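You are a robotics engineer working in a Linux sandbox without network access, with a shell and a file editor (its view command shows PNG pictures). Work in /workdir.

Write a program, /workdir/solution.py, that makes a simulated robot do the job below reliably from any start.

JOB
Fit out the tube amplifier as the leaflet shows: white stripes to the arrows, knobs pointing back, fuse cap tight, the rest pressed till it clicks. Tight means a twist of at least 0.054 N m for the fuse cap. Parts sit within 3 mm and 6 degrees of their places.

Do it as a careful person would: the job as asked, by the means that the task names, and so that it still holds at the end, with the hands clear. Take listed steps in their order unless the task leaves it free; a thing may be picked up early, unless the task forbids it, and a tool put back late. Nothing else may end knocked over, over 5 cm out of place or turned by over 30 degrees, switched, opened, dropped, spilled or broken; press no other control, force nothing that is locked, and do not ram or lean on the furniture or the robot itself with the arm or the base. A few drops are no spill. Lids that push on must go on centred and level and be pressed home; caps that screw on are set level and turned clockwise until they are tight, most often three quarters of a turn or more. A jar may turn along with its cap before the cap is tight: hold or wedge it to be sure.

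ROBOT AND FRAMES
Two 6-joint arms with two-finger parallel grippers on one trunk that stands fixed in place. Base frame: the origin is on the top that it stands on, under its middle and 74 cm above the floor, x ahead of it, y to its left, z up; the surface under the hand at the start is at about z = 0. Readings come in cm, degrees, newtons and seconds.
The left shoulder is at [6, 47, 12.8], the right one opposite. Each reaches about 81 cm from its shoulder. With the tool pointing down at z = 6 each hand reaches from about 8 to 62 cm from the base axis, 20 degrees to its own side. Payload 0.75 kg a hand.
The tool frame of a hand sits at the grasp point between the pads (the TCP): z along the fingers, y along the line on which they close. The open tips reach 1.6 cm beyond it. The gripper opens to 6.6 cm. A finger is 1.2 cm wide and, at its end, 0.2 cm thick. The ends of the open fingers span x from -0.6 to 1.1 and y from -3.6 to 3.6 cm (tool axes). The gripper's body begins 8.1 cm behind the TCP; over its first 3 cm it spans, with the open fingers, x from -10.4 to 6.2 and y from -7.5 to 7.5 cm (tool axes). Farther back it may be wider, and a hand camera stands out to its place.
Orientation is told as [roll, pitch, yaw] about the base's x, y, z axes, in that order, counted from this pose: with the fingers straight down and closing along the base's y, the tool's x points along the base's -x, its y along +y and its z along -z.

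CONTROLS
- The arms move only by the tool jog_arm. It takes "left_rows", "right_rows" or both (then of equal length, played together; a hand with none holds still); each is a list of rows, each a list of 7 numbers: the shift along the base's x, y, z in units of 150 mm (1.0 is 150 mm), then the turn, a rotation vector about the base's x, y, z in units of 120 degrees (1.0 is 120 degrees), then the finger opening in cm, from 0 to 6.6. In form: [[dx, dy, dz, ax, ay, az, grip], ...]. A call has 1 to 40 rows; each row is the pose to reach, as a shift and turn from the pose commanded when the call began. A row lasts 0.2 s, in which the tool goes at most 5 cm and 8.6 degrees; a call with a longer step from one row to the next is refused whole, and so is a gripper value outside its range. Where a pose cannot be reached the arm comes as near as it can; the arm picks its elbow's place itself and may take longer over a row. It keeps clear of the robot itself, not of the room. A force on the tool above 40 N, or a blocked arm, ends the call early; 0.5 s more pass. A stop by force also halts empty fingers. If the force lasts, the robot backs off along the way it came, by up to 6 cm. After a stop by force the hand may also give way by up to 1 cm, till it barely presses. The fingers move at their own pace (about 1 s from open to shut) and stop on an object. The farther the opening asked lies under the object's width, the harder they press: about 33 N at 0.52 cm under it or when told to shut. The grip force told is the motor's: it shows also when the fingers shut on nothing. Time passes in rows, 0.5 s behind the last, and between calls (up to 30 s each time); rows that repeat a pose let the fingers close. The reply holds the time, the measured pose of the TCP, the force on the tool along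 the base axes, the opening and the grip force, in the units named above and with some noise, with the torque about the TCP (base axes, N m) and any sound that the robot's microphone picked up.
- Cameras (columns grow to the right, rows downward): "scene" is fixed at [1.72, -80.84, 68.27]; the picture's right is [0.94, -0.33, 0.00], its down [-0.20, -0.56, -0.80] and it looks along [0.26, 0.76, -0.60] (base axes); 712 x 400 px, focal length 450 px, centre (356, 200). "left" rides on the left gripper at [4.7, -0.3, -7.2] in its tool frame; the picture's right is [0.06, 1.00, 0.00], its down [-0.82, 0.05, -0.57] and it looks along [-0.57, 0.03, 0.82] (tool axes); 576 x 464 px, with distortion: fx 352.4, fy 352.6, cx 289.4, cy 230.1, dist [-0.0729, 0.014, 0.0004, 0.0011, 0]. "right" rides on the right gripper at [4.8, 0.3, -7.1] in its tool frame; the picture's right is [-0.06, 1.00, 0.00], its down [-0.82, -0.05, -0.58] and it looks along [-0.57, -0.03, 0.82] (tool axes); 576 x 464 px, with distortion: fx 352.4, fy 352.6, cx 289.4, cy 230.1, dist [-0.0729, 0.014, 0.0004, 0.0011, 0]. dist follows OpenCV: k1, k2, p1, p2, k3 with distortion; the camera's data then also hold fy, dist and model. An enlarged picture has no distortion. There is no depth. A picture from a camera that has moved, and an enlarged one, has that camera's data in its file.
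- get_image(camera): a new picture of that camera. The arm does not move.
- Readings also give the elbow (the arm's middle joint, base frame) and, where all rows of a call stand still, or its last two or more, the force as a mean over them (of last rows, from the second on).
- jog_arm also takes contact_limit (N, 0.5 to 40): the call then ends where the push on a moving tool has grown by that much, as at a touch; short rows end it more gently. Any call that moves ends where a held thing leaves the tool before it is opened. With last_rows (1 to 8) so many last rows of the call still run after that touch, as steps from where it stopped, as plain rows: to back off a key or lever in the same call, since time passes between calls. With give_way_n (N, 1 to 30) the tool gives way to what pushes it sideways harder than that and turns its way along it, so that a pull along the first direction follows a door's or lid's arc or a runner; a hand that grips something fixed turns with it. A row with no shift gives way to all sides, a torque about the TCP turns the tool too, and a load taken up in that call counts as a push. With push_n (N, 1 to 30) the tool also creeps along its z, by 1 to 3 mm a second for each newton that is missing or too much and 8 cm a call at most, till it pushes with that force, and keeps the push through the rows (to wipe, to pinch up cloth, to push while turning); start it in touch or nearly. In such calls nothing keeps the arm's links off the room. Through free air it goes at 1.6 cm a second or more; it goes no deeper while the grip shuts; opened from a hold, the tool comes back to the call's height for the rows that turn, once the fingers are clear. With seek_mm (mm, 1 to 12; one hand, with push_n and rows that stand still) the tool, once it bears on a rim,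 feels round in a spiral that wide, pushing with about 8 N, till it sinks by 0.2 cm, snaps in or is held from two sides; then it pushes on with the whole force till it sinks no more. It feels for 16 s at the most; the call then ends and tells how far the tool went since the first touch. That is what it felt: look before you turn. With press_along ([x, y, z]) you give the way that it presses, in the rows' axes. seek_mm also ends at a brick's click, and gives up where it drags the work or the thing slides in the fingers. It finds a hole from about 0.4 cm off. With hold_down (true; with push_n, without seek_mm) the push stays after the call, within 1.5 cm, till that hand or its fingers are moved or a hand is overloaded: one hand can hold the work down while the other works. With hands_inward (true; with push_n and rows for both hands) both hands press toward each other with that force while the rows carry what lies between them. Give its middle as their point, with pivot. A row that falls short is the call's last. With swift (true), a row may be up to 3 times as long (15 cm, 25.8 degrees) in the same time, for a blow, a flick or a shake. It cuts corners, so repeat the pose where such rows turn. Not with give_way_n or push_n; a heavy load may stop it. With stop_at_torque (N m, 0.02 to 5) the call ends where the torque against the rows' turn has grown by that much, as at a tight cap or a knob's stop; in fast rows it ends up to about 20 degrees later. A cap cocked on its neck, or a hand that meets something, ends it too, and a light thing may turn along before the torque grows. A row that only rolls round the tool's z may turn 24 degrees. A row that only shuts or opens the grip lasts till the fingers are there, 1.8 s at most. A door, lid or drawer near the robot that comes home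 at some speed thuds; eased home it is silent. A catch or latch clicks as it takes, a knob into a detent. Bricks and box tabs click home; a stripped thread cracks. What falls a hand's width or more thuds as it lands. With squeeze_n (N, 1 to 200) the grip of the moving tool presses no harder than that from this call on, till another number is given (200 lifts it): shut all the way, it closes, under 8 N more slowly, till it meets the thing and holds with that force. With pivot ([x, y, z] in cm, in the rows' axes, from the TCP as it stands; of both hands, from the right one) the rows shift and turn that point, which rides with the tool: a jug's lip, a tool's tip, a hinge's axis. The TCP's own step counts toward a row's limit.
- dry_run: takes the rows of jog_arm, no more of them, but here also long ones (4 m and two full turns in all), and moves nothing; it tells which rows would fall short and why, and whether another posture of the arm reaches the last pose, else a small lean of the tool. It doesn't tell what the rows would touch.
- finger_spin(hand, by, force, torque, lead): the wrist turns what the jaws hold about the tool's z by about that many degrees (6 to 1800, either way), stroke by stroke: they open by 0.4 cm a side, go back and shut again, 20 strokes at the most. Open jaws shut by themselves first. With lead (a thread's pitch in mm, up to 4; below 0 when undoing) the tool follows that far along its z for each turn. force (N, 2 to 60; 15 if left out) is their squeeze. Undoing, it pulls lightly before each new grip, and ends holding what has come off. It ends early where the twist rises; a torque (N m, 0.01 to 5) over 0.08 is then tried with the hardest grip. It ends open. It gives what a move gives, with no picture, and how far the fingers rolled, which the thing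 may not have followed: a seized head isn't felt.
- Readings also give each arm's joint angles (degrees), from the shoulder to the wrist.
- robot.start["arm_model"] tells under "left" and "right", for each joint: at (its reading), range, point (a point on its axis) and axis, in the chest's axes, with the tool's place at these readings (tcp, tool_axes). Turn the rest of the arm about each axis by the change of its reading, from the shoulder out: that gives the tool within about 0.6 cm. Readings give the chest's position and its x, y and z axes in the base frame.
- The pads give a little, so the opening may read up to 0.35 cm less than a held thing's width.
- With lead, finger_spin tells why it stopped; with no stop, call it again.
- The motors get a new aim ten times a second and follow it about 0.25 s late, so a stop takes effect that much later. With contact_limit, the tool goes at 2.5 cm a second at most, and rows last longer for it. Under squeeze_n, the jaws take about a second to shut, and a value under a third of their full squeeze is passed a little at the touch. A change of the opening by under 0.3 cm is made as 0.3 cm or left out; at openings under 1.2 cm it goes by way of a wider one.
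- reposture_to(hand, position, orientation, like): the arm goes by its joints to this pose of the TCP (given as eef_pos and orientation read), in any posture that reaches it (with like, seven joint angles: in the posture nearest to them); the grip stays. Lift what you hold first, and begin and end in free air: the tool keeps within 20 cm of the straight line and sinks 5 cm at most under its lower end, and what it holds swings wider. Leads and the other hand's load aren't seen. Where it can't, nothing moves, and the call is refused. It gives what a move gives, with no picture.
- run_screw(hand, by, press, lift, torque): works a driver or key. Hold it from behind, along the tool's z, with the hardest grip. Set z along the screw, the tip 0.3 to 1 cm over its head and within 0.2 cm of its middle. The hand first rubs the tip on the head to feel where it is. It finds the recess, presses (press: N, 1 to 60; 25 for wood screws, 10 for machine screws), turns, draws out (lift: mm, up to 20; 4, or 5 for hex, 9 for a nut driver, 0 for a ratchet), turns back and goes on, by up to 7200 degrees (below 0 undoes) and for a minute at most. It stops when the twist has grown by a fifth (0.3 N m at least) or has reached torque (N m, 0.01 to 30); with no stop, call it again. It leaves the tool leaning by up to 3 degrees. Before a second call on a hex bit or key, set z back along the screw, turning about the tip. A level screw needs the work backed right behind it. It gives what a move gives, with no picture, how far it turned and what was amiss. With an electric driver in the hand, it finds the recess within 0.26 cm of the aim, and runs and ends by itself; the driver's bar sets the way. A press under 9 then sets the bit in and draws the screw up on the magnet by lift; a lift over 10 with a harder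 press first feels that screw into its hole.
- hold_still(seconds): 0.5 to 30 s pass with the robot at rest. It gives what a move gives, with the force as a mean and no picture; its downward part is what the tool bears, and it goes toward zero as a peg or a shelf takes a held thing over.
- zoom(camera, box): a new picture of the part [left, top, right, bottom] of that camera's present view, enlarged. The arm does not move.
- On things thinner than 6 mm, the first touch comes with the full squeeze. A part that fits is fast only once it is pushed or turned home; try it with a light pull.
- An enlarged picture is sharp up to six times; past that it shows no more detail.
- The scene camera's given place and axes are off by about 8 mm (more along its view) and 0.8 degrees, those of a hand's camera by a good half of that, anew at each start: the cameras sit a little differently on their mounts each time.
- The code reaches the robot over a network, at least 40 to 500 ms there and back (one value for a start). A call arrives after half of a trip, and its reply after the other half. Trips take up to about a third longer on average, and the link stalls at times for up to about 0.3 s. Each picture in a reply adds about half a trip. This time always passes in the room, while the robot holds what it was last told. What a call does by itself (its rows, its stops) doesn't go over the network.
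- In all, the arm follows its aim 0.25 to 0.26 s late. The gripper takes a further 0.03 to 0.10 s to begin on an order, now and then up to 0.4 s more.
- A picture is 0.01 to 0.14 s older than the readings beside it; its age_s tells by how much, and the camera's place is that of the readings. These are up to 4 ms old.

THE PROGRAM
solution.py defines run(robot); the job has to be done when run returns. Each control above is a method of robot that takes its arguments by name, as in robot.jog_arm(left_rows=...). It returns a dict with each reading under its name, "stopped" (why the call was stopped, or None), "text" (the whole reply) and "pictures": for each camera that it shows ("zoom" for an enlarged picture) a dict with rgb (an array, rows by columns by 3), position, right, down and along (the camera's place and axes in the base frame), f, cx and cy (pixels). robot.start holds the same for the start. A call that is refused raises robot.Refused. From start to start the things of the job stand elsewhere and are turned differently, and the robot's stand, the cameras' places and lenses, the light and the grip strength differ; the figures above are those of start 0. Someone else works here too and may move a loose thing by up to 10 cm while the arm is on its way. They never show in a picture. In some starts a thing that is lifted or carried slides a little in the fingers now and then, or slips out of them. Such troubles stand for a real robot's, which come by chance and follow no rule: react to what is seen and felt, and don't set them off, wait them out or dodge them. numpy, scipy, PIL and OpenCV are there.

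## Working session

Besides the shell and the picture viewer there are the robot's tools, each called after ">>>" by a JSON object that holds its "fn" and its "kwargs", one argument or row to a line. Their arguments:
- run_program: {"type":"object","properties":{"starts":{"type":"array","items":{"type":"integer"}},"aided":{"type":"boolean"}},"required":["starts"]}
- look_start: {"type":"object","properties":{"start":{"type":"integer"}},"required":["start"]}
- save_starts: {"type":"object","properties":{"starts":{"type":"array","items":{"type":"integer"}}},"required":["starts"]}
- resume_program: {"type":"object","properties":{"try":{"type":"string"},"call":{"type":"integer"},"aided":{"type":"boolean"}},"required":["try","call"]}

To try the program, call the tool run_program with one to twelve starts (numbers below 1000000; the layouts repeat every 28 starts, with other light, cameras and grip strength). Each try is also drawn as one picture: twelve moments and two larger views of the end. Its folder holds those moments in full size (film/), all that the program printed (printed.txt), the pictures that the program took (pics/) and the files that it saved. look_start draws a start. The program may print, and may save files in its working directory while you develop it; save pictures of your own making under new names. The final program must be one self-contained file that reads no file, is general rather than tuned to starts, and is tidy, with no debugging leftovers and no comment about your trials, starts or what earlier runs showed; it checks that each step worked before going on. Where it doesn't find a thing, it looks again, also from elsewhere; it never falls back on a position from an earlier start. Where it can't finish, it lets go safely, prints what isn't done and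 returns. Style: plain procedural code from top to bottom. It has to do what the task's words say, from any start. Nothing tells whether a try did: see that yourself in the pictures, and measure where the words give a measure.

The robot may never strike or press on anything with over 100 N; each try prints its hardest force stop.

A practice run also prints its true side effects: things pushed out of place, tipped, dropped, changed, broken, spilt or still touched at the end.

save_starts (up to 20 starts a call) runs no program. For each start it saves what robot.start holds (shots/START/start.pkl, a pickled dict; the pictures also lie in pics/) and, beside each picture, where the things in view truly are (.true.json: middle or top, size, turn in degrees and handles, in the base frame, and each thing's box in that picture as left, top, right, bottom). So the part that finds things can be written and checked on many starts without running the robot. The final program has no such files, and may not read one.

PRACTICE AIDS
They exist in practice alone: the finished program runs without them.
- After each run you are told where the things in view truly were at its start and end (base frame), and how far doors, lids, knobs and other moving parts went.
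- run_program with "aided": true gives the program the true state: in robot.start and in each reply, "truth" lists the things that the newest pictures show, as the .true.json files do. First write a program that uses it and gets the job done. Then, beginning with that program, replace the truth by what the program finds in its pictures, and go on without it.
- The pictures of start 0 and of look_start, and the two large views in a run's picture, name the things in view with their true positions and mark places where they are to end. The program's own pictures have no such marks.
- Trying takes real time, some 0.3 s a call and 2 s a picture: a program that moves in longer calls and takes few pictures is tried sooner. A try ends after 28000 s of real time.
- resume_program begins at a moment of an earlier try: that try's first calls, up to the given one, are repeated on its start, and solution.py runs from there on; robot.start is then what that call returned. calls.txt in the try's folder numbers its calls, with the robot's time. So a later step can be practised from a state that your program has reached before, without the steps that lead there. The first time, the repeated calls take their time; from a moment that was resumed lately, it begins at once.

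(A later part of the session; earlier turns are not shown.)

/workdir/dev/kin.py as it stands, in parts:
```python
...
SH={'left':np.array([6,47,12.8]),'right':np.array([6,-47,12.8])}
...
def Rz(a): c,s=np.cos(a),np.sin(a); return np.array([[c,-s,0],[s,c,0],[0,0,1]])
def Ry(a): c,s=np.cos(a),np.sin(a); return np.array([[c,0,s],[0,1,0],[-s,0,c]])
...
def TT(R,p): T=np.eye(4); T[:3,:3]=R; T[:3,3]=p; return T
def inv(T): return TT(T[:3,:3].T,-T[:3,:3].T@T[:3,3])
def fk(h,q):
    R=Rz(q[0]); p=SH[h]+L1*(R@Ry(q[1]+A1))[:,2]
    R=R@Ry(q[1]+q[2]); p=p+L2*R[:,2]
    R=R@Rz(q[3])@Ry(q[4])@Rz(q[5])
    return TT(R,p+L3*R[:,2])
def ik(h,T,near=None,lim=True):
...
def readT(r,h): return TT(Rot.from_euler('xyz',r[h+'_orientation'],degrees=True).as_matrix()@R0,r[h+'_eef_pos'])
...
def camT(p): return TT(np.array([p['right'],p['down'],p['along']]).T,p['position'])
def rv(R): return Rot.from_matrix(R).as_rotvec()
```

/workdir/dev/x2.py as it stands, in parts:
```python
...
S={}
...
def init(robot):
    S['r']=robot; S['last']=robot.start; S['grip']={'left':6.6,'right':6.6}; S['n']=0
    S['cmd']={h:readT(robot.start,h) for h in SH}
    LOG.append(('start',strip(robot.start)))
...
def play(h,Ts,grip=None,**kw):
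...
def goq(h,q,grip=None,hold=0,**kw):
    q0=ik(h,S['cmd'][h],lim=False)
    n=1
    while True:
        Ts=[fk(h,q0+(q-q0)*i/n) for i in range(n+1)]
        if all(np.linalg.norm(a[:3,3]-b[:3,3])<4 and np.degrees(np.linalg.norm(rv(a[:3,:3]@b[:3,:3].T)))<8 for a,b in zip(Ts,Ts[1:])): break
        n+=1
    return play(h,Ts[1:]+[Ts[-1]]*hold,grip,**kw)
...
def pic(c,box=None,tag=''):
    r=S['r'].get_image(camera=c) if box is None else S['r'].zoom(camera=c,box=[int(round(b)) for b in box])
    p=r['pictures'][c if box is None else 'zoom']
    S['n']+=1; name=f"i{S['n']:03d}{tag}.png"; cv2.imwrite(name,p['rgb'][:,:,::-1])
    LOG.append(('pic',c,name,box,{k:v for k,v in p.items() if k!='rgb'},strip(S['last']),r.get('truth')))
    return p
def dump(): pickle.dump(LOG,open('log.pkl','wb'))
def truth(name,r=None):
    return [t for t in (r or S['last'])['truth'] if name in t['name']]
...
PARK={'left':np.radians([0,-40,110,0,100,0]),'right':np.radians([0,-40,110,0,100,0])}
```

>>> {"fn": "run_program", "kwargs": {
  "starts": [0,8,11,16],
  "aided": true
}}

```text
start 0: the program ran to its end; ended at 217 s after 126 calls; force stops 0; side effects: none; picture: runs/008_start0/film.png
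truly, at the start (base frame, cm): amplifier chassis middle [26.2, -7.9, 5.9], turned -90.0 degrees; filter capacitor middle [3.2, 14.8, 1.8], turned 171.0 degrees; brown-based rectifier tube middle [29.6, 37.3, 2.1], turned -75.0 degrees; black-based power tube middle [44.5, 12.7, 1.6], turned 1.0 degrees; black-based power tube middle [43.8, -3.6, 1.6], turned -173.0 degrees; small preamp tube middle [23.8, 42.3, 1.0], turned 7.0 degrees; small preamp tube middle [42.8, 29.4, 1.0], turned 47.0 degrees; tube shield middle [27.4, -33.0, 1.4], turned 84.0 degrees; tube shield middle [37.3, -44.6, 1.4], turned -74.0 degrees; fuse cap middle [18.7, -37.1, 1.4], turned 50.0 degrees; pilot lamp jewel middle [4.3, -12.3, 0.9], turned 55.0 degrees; pointer knob middle [41.9, -19.4, 1.0], turned 128.0 degrees; pointer knob middle [17.4, -30.4, 1.0], turned -108.0 degrees; drilled tube block middle [29.0, 24.5, 1.0], turned -90.0 degrees; amplifier leaflet middle [59.9, -2.6, 13.3], turned -89.0 degrees
truly, at the end (base frame, cm): amplifier chassis middle [26.2, -7.9, 5.9], turned -90.0 degrees; brown-based rectifier tube middle [29.6, 37.3, 2.1], turned -75.0 degrees; black-based power tube middle [44.5, 12.7, 1.6], turned 1.0 degrees; black-based power tube middle [43.8, -3.6, 1.6], turned -173.0 degrees; small preamp tube middle [23.8, 42.3, 1.0], turned 7.0 degrees; tube shield middle [27.4, -33.0, 1.4], turned 84.0 degrees; tube shield middle [37.3, -44.6, 1.4], turned -74.0 degrees; fuse cap middle [18.7, -37.1, 1.4], turned 50.0 degrees; pilot lamp jewel middle [4.3, -12.3, 0.9], turned 55.0 degrees; pointer knob middle [41.9, -19.4, 1.0], turned 128.0 degrees; pointer knob middle [17.4, -30.4, 1.0], turned -108.0 degrees; drilled tube block middle [29.0, 24.5,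 1.0], turned -90.0 degrees
{'name': 'amplifier chassis', 'centre': [26.2, -7.9, 5.9], 'size': [32.0, 20.0, 11.8], 'yaw': -90.0, 'tilt': 0, 'foot_top_z': [0.0, 11.8]}
141.57342886924744

start 8: the program ran to its end; ended at 198 s after 126 calls; force stops 0; side effects: none; picture: runs/008_start8/film.png
truly, at the start (base frame, cm): amplifier chassis middle [22.5, 2.0, 5.9], turned -90.0 degrees; filter capacitor middle [3.1, 21.1, 1.8], turned -79.0 degrees; brown-based rectifier tube middle [32.5, 44.1, 2.1], turned 39.0 degrees; black-based power tube middle [37.5, 28.4, 1.6], turned 179.0 degrees; black-based power tube middle [6.5, 29.8, 1.6], turned 106.0 degrees; small preamp tube middle [37.5, 19.5, 1.0], turned -163.0 degrees; small preamp tube middle [40.2, 13.7, 1.0], turned 45.0 degrees; tube shield middle [39.6, -7.7, 1.4], turned -17.0 degrees; tube shield middle [14.8, -20.5, 1.4], turned -45.0 degrees; fuse cap middle [5.8, -15.8, 1.4], turned -97.0 degrees; pilot lamp jewel middle [9.3, -2.3, 0.9], turned -10.0 degrees; pointer knob middle [6.3, -27.7, 1.0], turned -38.0 degrees; pointer knob middle [0.0, -16.4, 1.0], turned -53.0 degrees; drilled tube block middle [24.0, 29.5, 1.0], turned -90.0 degrees; amplifier leaflet middle [56.0, 4.9, 13.3], turned -87.0 degrees
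truly, at the end (base frame, cm): amplifier chassis middle [22.5, 2.0, 5.9], turned -90.0 degrees; filter capacitor middle [3.1, 21.1, 1.8], turned -79.0 degrees; brown-based rectifier tube middle [32.5, 44.1, 2.1], turned 39.0 degrees; black-based power tube middle [37.5, 28.4, 1.6], turned 179.0 degrees; black-based power tube middle [6.5, 29.8, 1.6], turned 106.0 degrees; small preamp tube middle [37.5, 19.5, 1.0], turned -163.0 degrees; small preamp tube middle [40.2, 13.7, 1.0], turned 45.0 degrees; tube shield middle [39.6, -7.7, 1.4], turned -17.0 degrees; tube shield middle [14.8, -20.5, 1.4], turned -45.0 degrees; fuse cap middle [5.8, -15.8, 1.4], turned -97.0 degrees; pilot lamp jewel middle [9.3, -2.3, 0.9], turned -10.0 degrees; pointer knob middle [6.3, -27.7, 1.0], turned -38.0 degrees; pointer knob middle [0.0, -16.4, 1.0], turned -53.0 degrees; drilled tube block middle [24.0, 29.5, 1.0], turned -90.0 degrees
{'name': 'amplifier chassis', 'centre': [22.5, 2.0, 5.9], 'size': [32.0, 20.0, 11.8], 'yaw': -90.0, 'tilt': 0, 'foot_top_z': [0.0, 11.8]}
131.3893687725067

start 11: the program ran to its end; ended at 224 s after 130 calls; force stops 0; side effects: none; picture: runs/008_start11/film.png
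truly, at the start (base frame, cm): amplifier chassis middle [23.2, -4.9, 5.9], turned 91.0 degrees; filter capacitor middle [49.1, 32.4, 1.8], turned 134.0 degrees; brown-based rectifier tube middle [11.3, 32.1, 2.1], turned 116.0 degrees; black-based power tube middle [21.0, 41.0, 1.6], turned 131.0 degrees; black-based power tube middle [16.3, 19.0, 1.6], turned 149.0 degrees; small preamp tube middle [42.0, 15.9, 1.0], turned 27.0 degrees; small preamp tube middle [22.1, 19.5, 4.1], turned -90.0 degrees; tube shield middle [40.9, -12.8, 1.4], turned 163.0 degrees; tube shield middle [32.2, -29.4, 1.4], turned -81.0 degrees; fuse cap middle [26.1, -37.8, 1.4], turned 145.0 degrees; pilot lamp jewel middle [47.8, -27.6, 0.9], turned 167.0 degrees; pointer knob middle [37.6, -3.1, 1.0], turned 153.0 degrees; drilled tube block middle [29.0, 24.5, 1.0], turned -90.0 degrees; amplifier leaflet middle [58.0, -0.9, 13.3], turned -88.0 degrees
truly, at the end (base frame, cm): amplifier chassis middle [23.2, -4.9, 5.9], turned 91.0 degrees; glass fuse middle [21.5, 24.5, 2.0], turned -90.0 degrees; filter capacitor middle [49.1, 32.4, 1.8], turned 134.0 degrees; brown-based rectifier tube middle [11.3, 32.1, 2.1], turned 116.0 degrees; black-based power tube middle [21.0, 41.0, 1.6], turned 131.0 degrees; black-based power tube middle [16.3, 19.0, 1.6], turned 149.0 degrees; small preamp tube middle [42.0, 15.9, 1.0], turned 27.0 degrees; small preamp tube middle [22.1, 19.5, 4.1], turned -90.0 degrees; tube shield middle [40.9, -12.8, 1.4], turned 163.0 degrees; tube shield middle [32.2, -29.4, 1.4], turned -81.0 degrees; fuse cap middle [26.1, -37.8, 1.4], turned 145.0 degrees; pilot lamp jewel middle [47.8, -27.6, 0.9], turned 167.0 degrees; pointer knob middle [37.6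, -3.1, 1.0], turned 153.0 degrees; pointer knob middle [18.1, -33.6, 1.0], turned -18.0 degrees; drilled tube block middle [29.0, 24.5, 1.0], turned -90.0 degrees
{'name': 'amplifier chassis', 'centre': [23.2, -4.9, 5.9], 'size': [32.0, 20.0, 11.8], 'yaw': 91.0, 'tilt': 0, 'foot_top_z': [0.0, 11.8]}
146.41577053070068

start 16: the program ran to its end; ended at 198 s after 125 calls; force stops 0; side effects: none; picture: runs/008_start16/film.png
truly, at the start (base frame, cm): amplifier chassis middle [27.5, -3.0, 5.9], turned -90.0 degrees; filter capacitor middle [49.6, 15.2, 1.8], turned -177.0 degrees; brown-based rectifier tube middle [46.9, 33.8, 2.1], turned -134.0 degrees; black-based power tube middle [33.5, 39.6, 1.6], turned -43.0 degrees; black-based power tube middle [0.7, 10.5, 1.6], turned 116.0 degrees; small preamp tube middle [14.2, 4.7, 1.0], turned 73.0 degrees; small preamp tube middle [52.4, 26.6, 1.1], turned -33.0 degrees; tube shield middle [11.6, -3.5, 1.4], turned 152.0 degrees; tube shield middle [10.4, -16.6, 1.4], turned 99.0 degrees; fuse cap middle [18.3, -34.3, 1.4], turned -82.0 degrees; pilot lamp jewel middle [0.6, -18.5, 0.9], turned -64.0 degrees; pointer knob middle [41.0, -24.9, 1.0], turned 137.0 degrees; pointer knob middle [29.9, -28.7, 1.0], turned -5.0 degrees; drilled tube block middle [29.0, 24.5, 1.0], turned -90.0 degrees; amplifier leaflet middle [61.0, -13.4, 13.3], turned -92.0 degrees
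truly, at the end (base frame, cm): amplifier chassis middle [27.5, -3.0, 5.9], turned -90.0 degrees; glass fuse middle [21.5, 24.5, 2.0], turned -90.0 degrees; filter capacitor middle [49.6, 15.2, 1.8], turned -177.0 degrees; brown-based rectifier tube middle [46.9, 33.8, 2.1], turned -134.0 degrees; black-based power tube middle [0.7, 10.5, 1.6], turned 116.0 degrees; small preamp tube middle [14.2, 4.7, 1.0], turned 73.0 degrees; small preamp tube middle [52.4, 26.6, 1.1], turned -33.0 degrees; tube shield middle [11.6, -3.5, 1.4], turned 152.0 degrees; tube shield middle [10.4, -16.6, 1.4], turned 99.0 degrees; fuse cap middle [18.3, -34.3, 1.4], turned -82.0 degrees; pilot lamp jewel middle [0.6, -18.5, 0.9], turned -64.0 degrees; pointer knob middle [41.0, -24.9, 1.0], turned 137.0 degrees; pointer knob middle [29.9, -28.7, 1.0], turned -5.0 degrees; drilled tube block middle [29.0, 24.5, 1.0], turned -90.0 degrees
{'name': 'amplifier chassis', 'centre': [27.5, -3.0, 5.9], 'size': [32.0, 20.0, 11.8], 'yaw': -90.0, 'tilt': 0, 'foot_top_z': [0.0, 11.8]}
135.10226440429688
```

```bash
cd /workdir; ls -d runs/* | tail -4; ls -la --time-style=full-iso runs/*/log.pkl
```

```text
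runs/008_start0
runs/008_start11
runs/008_start16
runs/008_start8
-rw-r--r-- 1 agent agent 554736 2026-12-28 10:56:55.730950335 +0000 runs/008_start0/log.pkl
-rw-r--r-- 1 agent agent 582018 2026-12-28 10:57:00.666342965 +0000 runs/008_start11/log.pkl
-rw-r--r-- 1 agent agent 555669 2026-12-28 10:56:49.573476636 +0000 runs/008_start16/log.pkl
-rw-r--r-- 1 agent agent 568688 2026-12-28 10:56:44.981476442 +0000 runs/008_start8/log.pkl
```

```bash
cd /workdir/dev; cat > dl.py <<'E'
from kin import *
import pickle, cv2, glob
np.set_printoptions(precision=3,suppress=True,linewidth=170)
def Kof(p): return np.array([[p['f'],0,p['cx']],[0,p.get('fy',p['f']),p['cy']],[0,0,1.]])
def Dof(p): return np.array(p.get('dist',np.zeros(5)),float)
def project(p,C,X):
    X=np.asarray(X,float); Y=(X-C[:3,3])@C[:3,:3]
    z=np.maximum(Y[...,2],1e-3); x=Y[...,0]/z; y=Y[...,1]/z
    if 'dist' in p:
        k1,k2,p1,p2,_=p['dist']; r2=x*x+y*y; k=1+k1*r2+k2*r2*r2
        x,y=x*k+2*p1*x*y+p2*(r2+2*x*x),y*k+p1*(r2+2*y*y)+2*p2*x*y
    return np.stack([p['cx']+p['f']*x,p['cy']+p.get('fy',p['f'])*y],-1)
def loadpics(run):
    L=pickle.load(open(run+'/log.pkl','rb')); out=[]
    for e in L:
        if e[0]=='pic':
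            p=dict(e[4]); p['file']=run+'/'+e[2]; p['hand']=e[1]; p['read']=e[5]; p['truth']=e[6]; out.append(p)
    return L,out
def ortho(p,im,C,z,res=20,W=(-18,18,-12,12)):
    xs=np.arange(W[0]*res,W[1]*res)/res; ys=-np.arange(-W[3]*res,-W[2]*res)/res
    X,Y=np.meshgrid(xs,ys); u=project(p,C,np.stack([X,Y,X*0+z],-1)).astype(np.float32)
    return cv2.remap(im,u[...,0],u[...,1],cv2.INTER_LINEAR)
def chT(L):
    t=[t for t in L[0][1]['truth'] if 'chassis' in t['name']][0]
    return TT(Rz(np.radians(t['yaw'])),[t['centre'][0],t['centre'][1],0])
E
cat > t2.py <<'E'
from dl import *
L,P=loadpics('../runs/008_start8'); W=chT(L)
ims=[]
for i,p in enumerate(P[:44:4]+P[1:2]):
    im=cv2.imread(p['file']); o=ortho(p,im,inv(W)@camT(p),5,res=12); cv2.putText(o,p['file'][-9:],(0,15),0,.5,(0,255,255)); ims.append(o)
print({k:v for k,v in P[1].items() if k not in('read','truth')})
cv2.imwrite('../view/a.png',np.vstack([np.hstack(ims[i:i+3]) for i in range(0,12,3)]))
E
python3 t2.py
```

```text
{'position': array([24.53, 12.4 , 28.45]), 'right': array([-0.373, -0.784,  0.496]), 'down': array([-0.888,  0.456,  0.053]), 'along': array([-0.268, -0.421, -0.867]), 'f': 324.7, 'cx': 290.5, 'cy': 228.7, 'age_s': 0.025, 'file': '../runs/008_start8/i002l.png', 'hand': 'left'}
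```

View /workdir/view/a.png

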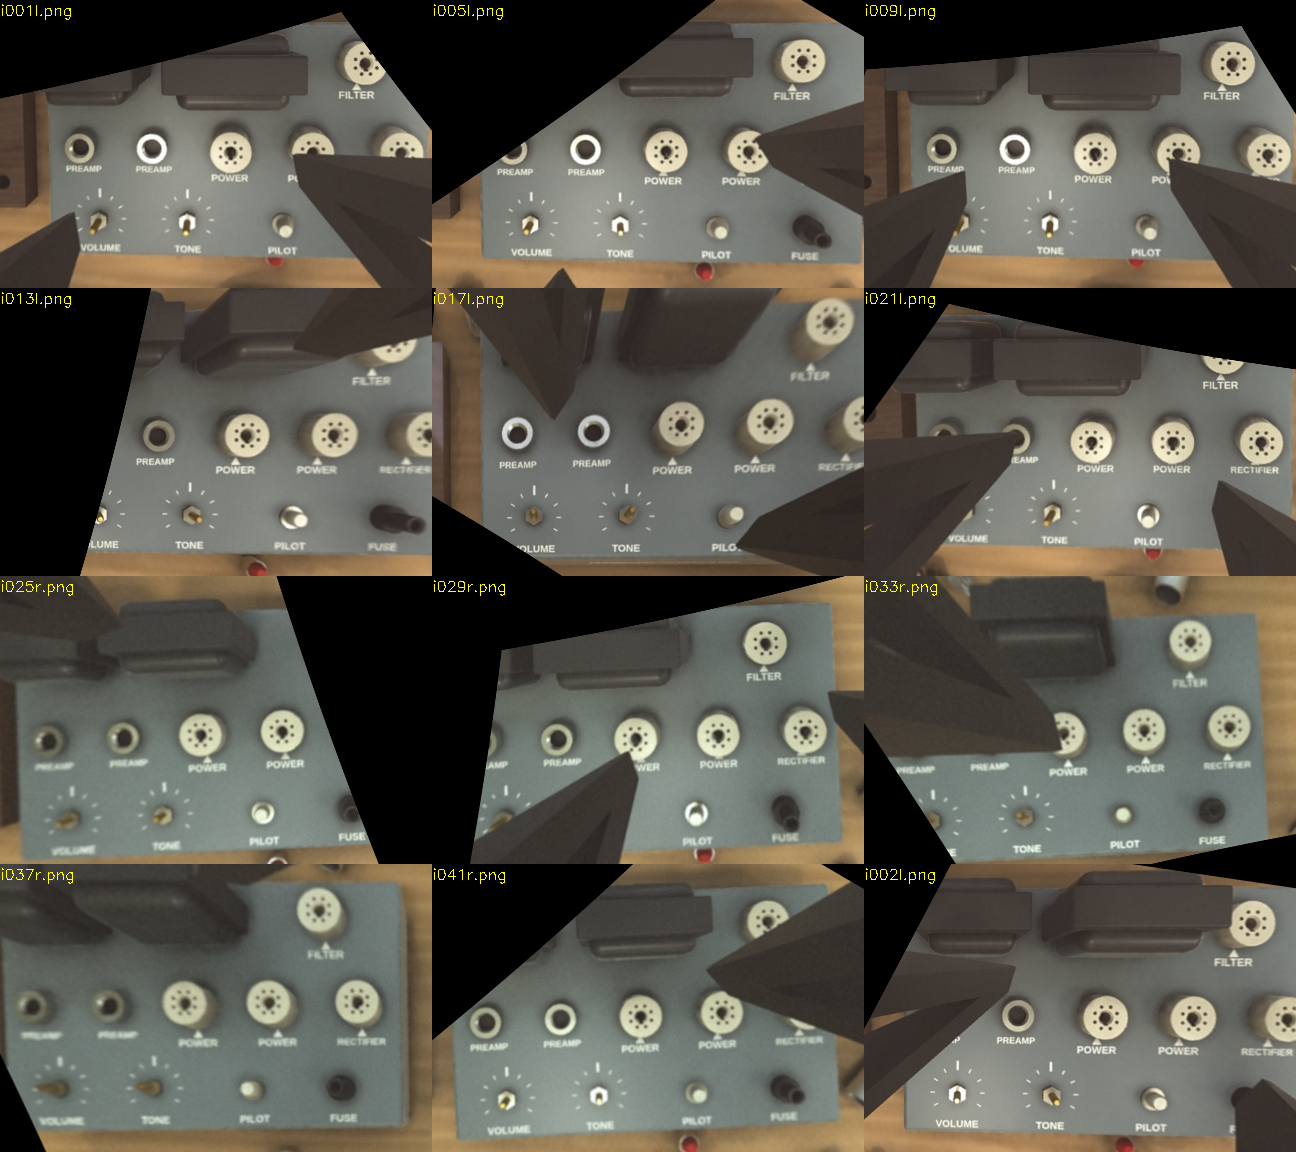

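```bash
cd /workdir; cat > dev/e3.py <<'E'
def camlook(h,cpos,target,q6):
    # camera at cpos looking at target; choose roll so that joint 6 is near q6
    ax=np.array(target,float)-cpos; ax/=np.linalg.norm(ax); best=None
    for a in np.radians(np.arange(0,360,5)):
        u=np.cross(ax,[np.cos(a),np.sin(a),0]); u/=np.linalg.norm(u)
        Rc=np.array([u,np.cross(ax,u),ax]).T
        T=TT(Rc,cpos)@inv(TT(np.array([[0,1,0],[-.82,0,-.572],[-.572,0,.82]]).T,[4.7,0,-7.1]))
        q=ik(h,T)
        if q is not None and (best is None or abs(q[5]-q6)<best[0]): best=(abs(q[5]-q6),q)
    return best[1]
def expA(robot,c):
    for h,cp,tg in (('left',[c[0]-3,c[1]+6,33],[c[0]-2,c[1]+4,5]),('right',[c[0]-3,c[1]-6,33],[c[0]-2,c[1]-4,5]),('left',[c[0]-8,c[1]+25,25],[c[0],c[1],5]),('right',[c[0]-8,c[1]-25,25],[c[0],c[1],5])):
        goq(h,camlook(h,np.array(cp),tg,0),grip=0,hold=5)
        pic(h,None,'full')
        for i in range(3):
            for j in range(3): pic(h,[192*j,154*i,192*j+192,154*i+155],'t')
        goq(h,PARK[h])
def expB(robot,c):
    p=robot.start['pictures']['scene']; P=np.array([25,-15,30.])
    d=P-p['position']; print(d)
    a=np.arctan2(d[1],d[0]); el=np.arctan2(-d[2],np.hypot(d[0],d[1]))
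    for h in ('right',):
      for g,q6 in ((6.6,0),(2,0),(0,0),(3,np.pi/2),(3,np.pi)):
        for q66 in (q6,q6-2*np.pi):
            T=TT(Rz(a)@Ry(np.pi+el)@Rz(q66),P)
            q=ik(h,T); print(q)
        if q is None: continue
        goq(h,q,grip=g,hold=6)
        X=(readT(S['last'],h)@[0,0,-10,1])[:3]-p['position']; u=np.array([p['cx'],p['cy']])+p['f']*np.array([X@p['right'],X@p['down']])/(X@p['along']); w=p['f']*28/np.linalg.norm(X)
        pic('scene',[u[0]-w,u[1]-w*.56,u[0]+w,u[1]+w*.56],'g')
        pic(h,None,'own')
def expC(robot,c):
    h='right'
    T=TT(Rz(1.0)@Ry(np.pi),[26,-18,18]); goq(h,ik(h,T))
    def show(t): 
        M=readT(S['last'],h); C=S['cmd'][h]
        print(t,np.round(M[:3,3]-T[:3,3],2),np.round(np.degrees(rv(M[:3,:3]@T[:3,:3].T)),1),'lag',np.round(np.degrees(ik(h,M)-ik(h,C)),2),S['last'][h+'_force'],S['last']['time_s'])
    show('a')
    for i in range(3): play(h,[T]); show('hold')
    for ax in range(3):
        for s in [1]*8+[-1]*14+[1]*6:
            C=S['cmd'][h].copy(); C[ax,3]+=0.1*s; play(h,[C]); show(f'{ax} {C[ax,3]-T[ax,3]:.1f}')
    for s in [1]*6+[-1]*10+[1]*4:
        C=S['cmd'][h]@TT(Rz(np.radians(.5*s)),[0,0,0]); play(h,[C]); show(f'r {s}')
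    for k in range(6):
        M=readT(S['last'],h); C=S['cmd'][h]
        play(h,[fk(h,ik(h,C)+ik(h,T)-ik(h,M))]); show('fix')
    for g in (6.6,5,4,3,2,1,0): 
        play(h,[S['cmd'][h]]*3,grip=g); print(g,S['last']['right_width'],S['last']['right_grip_force']); pic(h,[0,0,576,464],'w')
def run(robot):
    init(robot)
    ch=truth('chassis')[0]; c=np.array(ch['centre'])
    for h in SH: goq(h,PARK[h])
    try: {22.5:expA,33.3:expB,26.2:expC}[c[0]](robot,c)
    finally: dump()
E
cat dev/kin.py dev/x2.py dev/e3.py > solution.py
```

```text
(no output)
```

>>> {"fn": "run_program", "kwargs": {
  "starts": [8,3,0],
  "aided": true
}}

```text
start 8: the program ran to its end; ended at 42 s after 57 calls; force stops 0; side effects: none; picture: runs/009_start8/film.png
truly, at the start (base frame, cm): amplifier chassis middle [22.5, 2.0, 5.9], turned -90.0 degrees; filter capacitor middle [3.1, 21.1, 1.8], turned -79.0 degrees; brown-based rectifier tube middle [32.5, 44.1, 2.1], turned 39.0 degrees; black-based power tube middle [37.5, 28.4, 1.6], turned 179.0 degrees; black-based power tube middle [6.5, 29.8, 1.6], turned 106.0 degrees; small preamp tube middle [37.5, 19.5, 1.0], turned -163.0 degrees; small preamp tube middle [40.2, 13.7, 1.0], turned 45.0 degrees; tube shield middle [39.6, -7.7, 1.4], turned -17.0 degrees; tube shield middle [14.8, -20.5, 1.4], turned -45.0 degrees; fuse cap middle [5.8, -15.8, 1.4], turned -97.0 degrees; pilot lamp jewel middle [9.3, -2.3, 0.9], turned -10.0 degrees; pointer knob middle [6.3, -27.7, 1.0], turned -38.0 degrees; pointer knob middle [0.0, -16.4, 1.0], turned -53.0 degrees; drilled tube block middle [24.0, 29.5, 1.0], turned -90.0 degrees; amplifier leaflet middle [56.0, 4.9, 13.3], turned -87.0 degrees
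truly, at the end (base frame, cm): amplifier chassis middle [22.5, 2.0, 5.9], turned -90.0 degrees; filter capacitor middle [3.1, 21.1, 1.8], turned -79.0 degrees; brown-based rectifier tube middle [32.5, 44.1, 2.1], turned 39.0 degrees; black-based power tube middle [37.5, 28.4, 1.6], turned 179.0 degrees; black-based power tube middle [6.5, 29.8, 1.6], turned 106.0 degrees; small preamp tube middle [37.5, 19.5, 1.0], turned -163.0 degrees; small preamp tube middle [40.2, 13.7, 1.0], turned 45.0 degrees; tube shield middle [39.6, -7.7, 1.4], turned -17.0 degrees; tube shield middle [14.8, -20.5, 1.4], turned -45.0 degrees; fuse cap middle [5.8, -15.8, 1.4], turned -97.0 degrees; pilot lamp jewel middle [9.3, -2.3, 0.9], turned -10.0 degrees; pointer knob middle [6.3, -27.7, 1.0], turned -38.0 degrees; pointer knob middle [0.0, -16.4, 1.0], turned -53.0 degrees; drilled tube block middle [24.0, 29.5, 1.0], turned -90.0 degrees
!! None ['left hand out of reach, approached as far as the arm can: row 4 (row 4: joint 5 at its end (1 is at the shoulder); short by 1.0 cm and 2.0 degrees)', "left joints allow a turn about the tool's z of: [130.0, -210.0]"]
!! None ['right hand out of reach, approached as far as the arm can: row 6 (row 6: joint 5 at its end (1 is at the shoulder); short by 4.2 cm and 7.0 degrees)', "right joints allow a turn about the tool's z of: [220.0, -120.0]"]

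start 3: the program crashed; ended at 12 s after 6 calls; force stops 0; side effects: none; picture: runs/009_start3/film.png
truly, at the start (base frame, cm): amplifier chassis middle [33.3, -12.3, 5.9], turned -179.0 degrees; glass fuse middle [26.5, 19.5, 2.0], turned -90.0 degrees; filter capacitor middle [55.4, 11.8, 1.8], turned -40.0 degrees; brown-based rectifier tube middle [43.7, 4.7, 2.1], turned 92.0 degrees; black-based power tube middle [23.4, 5.6, 1.6], turned 39.0 degrees; black-based power tube middle [47.5, 25.3, 1.6], turned 16.0 degrees; small preamp tube middle [24.7, 31.5, 1.0], turned 67.0 degrees; small preamp tube middle [32.3, 29.9, 1.0], turned 14.0 degrees; tube shield middle [29.4, -36.5, 1.4], turned 141.0 degrees; tube shield middle [34.9, -27.8, 1.4], turned 12.0 degrees; fuse cap middle [49.3, -45.1, 1.4], turned -161.0 degrees; pilot lamp jewel middle [36.8, -43.8, 0.9], turned -8.0 degrees; pointer knob middle [23.0, -27.3, 1.0], turned 12.0 degrees; pointer knob middle [44.7, -34.7, 1.0], turned -62.0 degrees; drilled tube block middle [34.0, 19.5, 1.0], turned -90.0 degrees; amplifier leaflet middle [65.9, -16.6, 13.3], turned -95.0 degrees
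truly, at the end (base frame, cm): amplifier chassis middle [33.3, -12.3, 5.9], turned -179.0 degrees; glass fuse middle [26.5, 19.5, 2.0], turned -90.0 degrees; filter capacitor middle [55.4, 11.8, 1.8], turned -40.0 degrees; brown-based rectifier tube middle [43.7, 4.7, 2.1], turned 92.0 degrees; black-based power tube middle [23.4, 5.6, 1.6], turned 39.0 degrees; black-based power tube middle [47.5, 25.3, 1.6], turned 16.0 degrees; small preamp tube middle [24.7, 31.5, 1.0], turned 67.0 degrees; small preamp tube middle [32.3, 29.9, 1.0], turned 14.0 degrees; tube shield middle [29.4, -36.5, 1.4], turned 141.0 degrees; tube shield middle [34.9, -27.8, 1.4], turned 12.0 degrees; fuse cap middle [49.3, -45.1, 1.4], turned -161.0 degrees; pilot lamp jewel middle [36.8, -43.8, 0.9], turned -8.0 degrees; pointer knob middle [23.0, -27.3, 1.0], turned 12.0 degrees; pointer knob middle [44.7, -34.7, 1.0], turned -62.0 degrees; drilled tube block middle [34.0, 19.5, 1.0], turned -90.0 degrees
[ 25.23  75.27 -18.18]
[ 1.05758463  0.24135204  1.0261859  -0.0486565   2.09475686 -0.20946691]
[ 1.05758463  0.24135204  1.0261859  -0.0486565   2.09475686 -0.20946691]
Traceback (most recent call last):
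  File "solution.py", line 135, in run
    try: {22.5:expA,33.3:expB,26.2:expC}[c[0]](robot,c)
         ~~~~~~~~~~~~~~~~~~~~~~~~~~~~~~~~~~~~~^^^^^^^^^
  File "solution.py", line 111, in expB
    pic('scene',[u[0]-w,u[1]-w*.56,u[0]+w,u[1]+w*.56],'g')
    ~~~^^^^^^^^^^^^^^^^^^^^^^^^^^^^^^^^^^^^^^^^^^^^^^^^^^^
  File "solution.py", line 66, in pic
    r=S['r'].get_image(camera=c) if box is None else S['r'].zoom(camera=c,box=[int(round(b)) for b in box])
                                                     ~~~~~~~~~~~^^^^^^^^^^^^^^^^^^^^^^^^^^^^^^^^^^^^^^^^^^^
Refused: -85 is not a number from 0 to 400

start 0: the program ran to its end; ended at 119 s after 131 calls; force stops 0; side effects: none; picture: runs/009_start0/film.png
truly, at the start (base frame, cm): amplifier chassis middle [26.2, -7.9, 5.9], turned -90.0 degrees; filter capacitor middle [3.2, 14.8, 1.8], turned 171.0 degrees; brown-based rectifier tube middle [29.6, 37.3, 2.1], turned -75.0 degrees; black-based power tube middle [44.5, 12.7, 1.6], turned 1.0 degrees; black-based power tube middle [43.8, -3.6, 1.6], turned -173.0 degrees; small preamp tube middle [23.8, 42.3, 1.0], turned 7.0 degrees; small preamp tube middle [42.8, 29.4, 1.0], turned 47.0 degrees; tube shield middle [27.4, -33.0, 1.4], turned 84.0 degrees; tube shield middle [37.3, -44.6, 1.4], turned -74.0 degrees; fuse cap middle [18.7, -37.1, 1.4], turned 50.0 degrees; pilot lamp jewel middle [4.3, -12.3, 0.9], turned 55.0 degrees; pointer knob middle [41.9, -19.4, 1.0], turned 128.0 degrees; pointer knob middle [17.4, -30.4, 1.0], turned -108.0 degrees; drilled tube block middle [29.0, 24.5, 1.0], turned -90.0 degrees; amplifier leaflet middle [59.9, -2.6, 13.3], turned -89.0 degrees
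truly, at the end (base frame, cm): amplifier chassis middle [26.2, -7.9, 5.9], turned -90.0 degrees; filter capacitor middle [3.2, 14.8, 1.8], turned 171.0 degrees; brown-based rectifier tube middle [29.6, 37.3, 2.1], turned -75.0 degrees; black-based power tube middle [44.5, 12.7, 1.6], turned 1.0 degrees; black-based power tube middle [43.8, -3.6, 1.6], turned -173.0 degrees; small preamp tube middle [23.8, 42.3, 1.0], turned 7.0 degrees; small preamp tube middle [42.8, 29.4, 1.0], turned 47.0 degrees; tube shield middle [27.4, -33.0, 1.4], turned 84.0 degrees; tube shield middle [37.3, -44.6, 1.4], turned -74.0 degrees; fuse cap middle [18.7, -37.1, 1.4], turned 50.0 degrees; pilot lamp jewel middle [4.3, -12.3, 0.9], turned 55.0 degrees; pointer knob middle [41.9, -19.4, 1.0], turned 128.0 degrees; pointer knob middle [17.4, -30.4, 1.0], turned -108.0 degrees; drilled tube block middle [29.0, 24.5, 1.0], turned -90.0 degrees; amplifier leaflet middle [59.9, -2.6, 13.3], turned -89.0 degrees
1 [-0.12 -0.37  0.17] [-0.   1.1 -1.8] lag [-0.69 -0.35  0.09  0.9   0.87 -1.03] [-0.3, -0.2, -0.8] 87.8
r 1 [-0.09 -0.36  0.17] [-0.1  1.  -2.3] lag [-0.67 -0.31  0.04  0.81  0.87 -0.99] [-0.2, -0.7, -0.6] 88.7
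r 1 [-0.15 -0.28  0.18] [ 0.2  1.2 -2.6] lag [-0.69 -0.32  0.04  1.11  0.78 -1.26] [-0.6, -0.8, -1.0] 89.6
r -1 [-0.07 -0.32  0.17] [ 0.   0.9 -2.9] lag [-0.66 -0.29  0.02  0.81  0.76 -0.39] [-0.2, -1.8, -0.7] 90.5
r -1 [-0.14 -0.23  0.19] [ 0.3  1.1 -2. ] lag [-0.65 -0.29 -0.01  1.11  0.72 -0.82] [0.2, -1.1, -0.2] 91.3
r -1 [-0.1  -0.31  0.17] [ 0.1  1.  -2. ] lag [-0.67 -0.3   0.04  0.91  0.78 -0.31] [-0.7, -1.8, -1.4] 92.2
r -1 [-0.14 -0.23  0.22] [ 0.3  1.1 -1.2] lag [-0.65 -0.29 -0.07  1.1   0.79 -0.62] [-1.1, -1.0, -1.0] 93.0
r -1 [-0.12 -0.3   0.22] [ 0.1  1.1 -1.1] lag [-0.68 -0.31 -0.05  1.    0.89 -0.23] [-1.2, -1.1, -0.6] 93.9
r -1 [-0.07 -0.24  0.19] [ 0.2  0.9 -0.5] lag [-0.64 -0.28 -0.03  0.9   0.64 -0.28] [0.2, 0.2, -0.3] 94.8
r -1 [-0.14 -0.29  0.22] [0.1 1.1 0.1] lag [-0.64 -0.3  -0.06  0.99  0.91 -0.39] [-0.8, -0.2, 0.3] 95.6
r -1 [-0.09 -0.24  0.22] [0.3 1.  0.7] lag [-0.66 -0.3  -0.07  0.99  0.72 -0.52] [-1.3, -1.2, -0.9] 96.5
r -1 [-0.17 -0.29  0.23] [0.2 1.2 1.5] lag [-0.65 -0.32 -0.06  1.07  0.95 -0.81] [-1.7, -2.9, -0.9] 97.3
r -1 [-0.12 -0.2   0.23] [0.3 1.1 1.5] lag [-0.64 -0.26 -0.13  1.09  0.77 -0.31] [0.5, 0.8, -0.5] 98.2
r 1 [-0.18 -0.27  0.26] [0.2 1.3 1.5] lag [-0.67 -0.3  -0.13  1.17  1.02 -0.85] [-1.7, -1.3, -0.9] 99.0
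r 1 [-0.13 -0.22  0.26] [0.3 1.1 1.2] lag [-0.64 -0.31 -0.12  1.09  0.81 -1.01] [-0.2, -0.3, -0.7] 99.9
r 1 [-0.08 -0.27  0.26] [0.1 1.  0.8] lag [-0.64 -0.28 -0.16  0.88  0.9  -1.08] [0.1, -0.4, -1.1] 100.7
r 1 [-0.18 -0.31  0.26] [0.  1.2 0.6] lag [-0.6  -0.32 -0.12  0.98  1.09 -1.34] [-1.9, -2.1, -1.1] 101.6
fix [ 0.17 -0.08  0.23] [ 0.4  0.1 -0.5] lag [-1.08 -0.52 -0.32  1.29  1.21 -1.38] [0.6, -2.1, -0.2] 102.5
fix [0.03 0.17 0.12] [ 0.4 -0.4 -0.1] lag [-0.91 -0.59 -0.47  1.2   0.92 -1.1 ] [0.1, -0.6, 0.2] 103.3
fix [-0.02  0.19  0.08] [ 0.3 -0.3  0. ] lag [-0.66 -0.6  -0.61  1.11  0.67 -0.84] [0.3, 0.4, 0.7] 104.2
fix [-0.1   0.06  0.05] [-0.1 -0.1  0. ] lag [-0.41 -0.63 -0.67  1.01  0.76 -0.58] [0.1, -0.1, 1.2] 105.0
fix [-0.1   0.05  0.01] [-0.1 -0.   0. ] lag [-0.18 -0.6  -0.72  0.91  0.88 -0.33] [0.0, 1.6, 1.1] 105.9
fix [ 0.03 -0.01 -0.01] [-0.  0.  0.] lag [-0.22 -0.58 -0.73  0.91  0.86 -0.38] [0.0, 0.6, 1.5] 106.7
6.6 6.6 0.0
5 5.01 0.1
4 4.0 0.0
3 3.0 0.1
2 2.0 0.0
1 1.0 0.0
0 0.0 25.8
```

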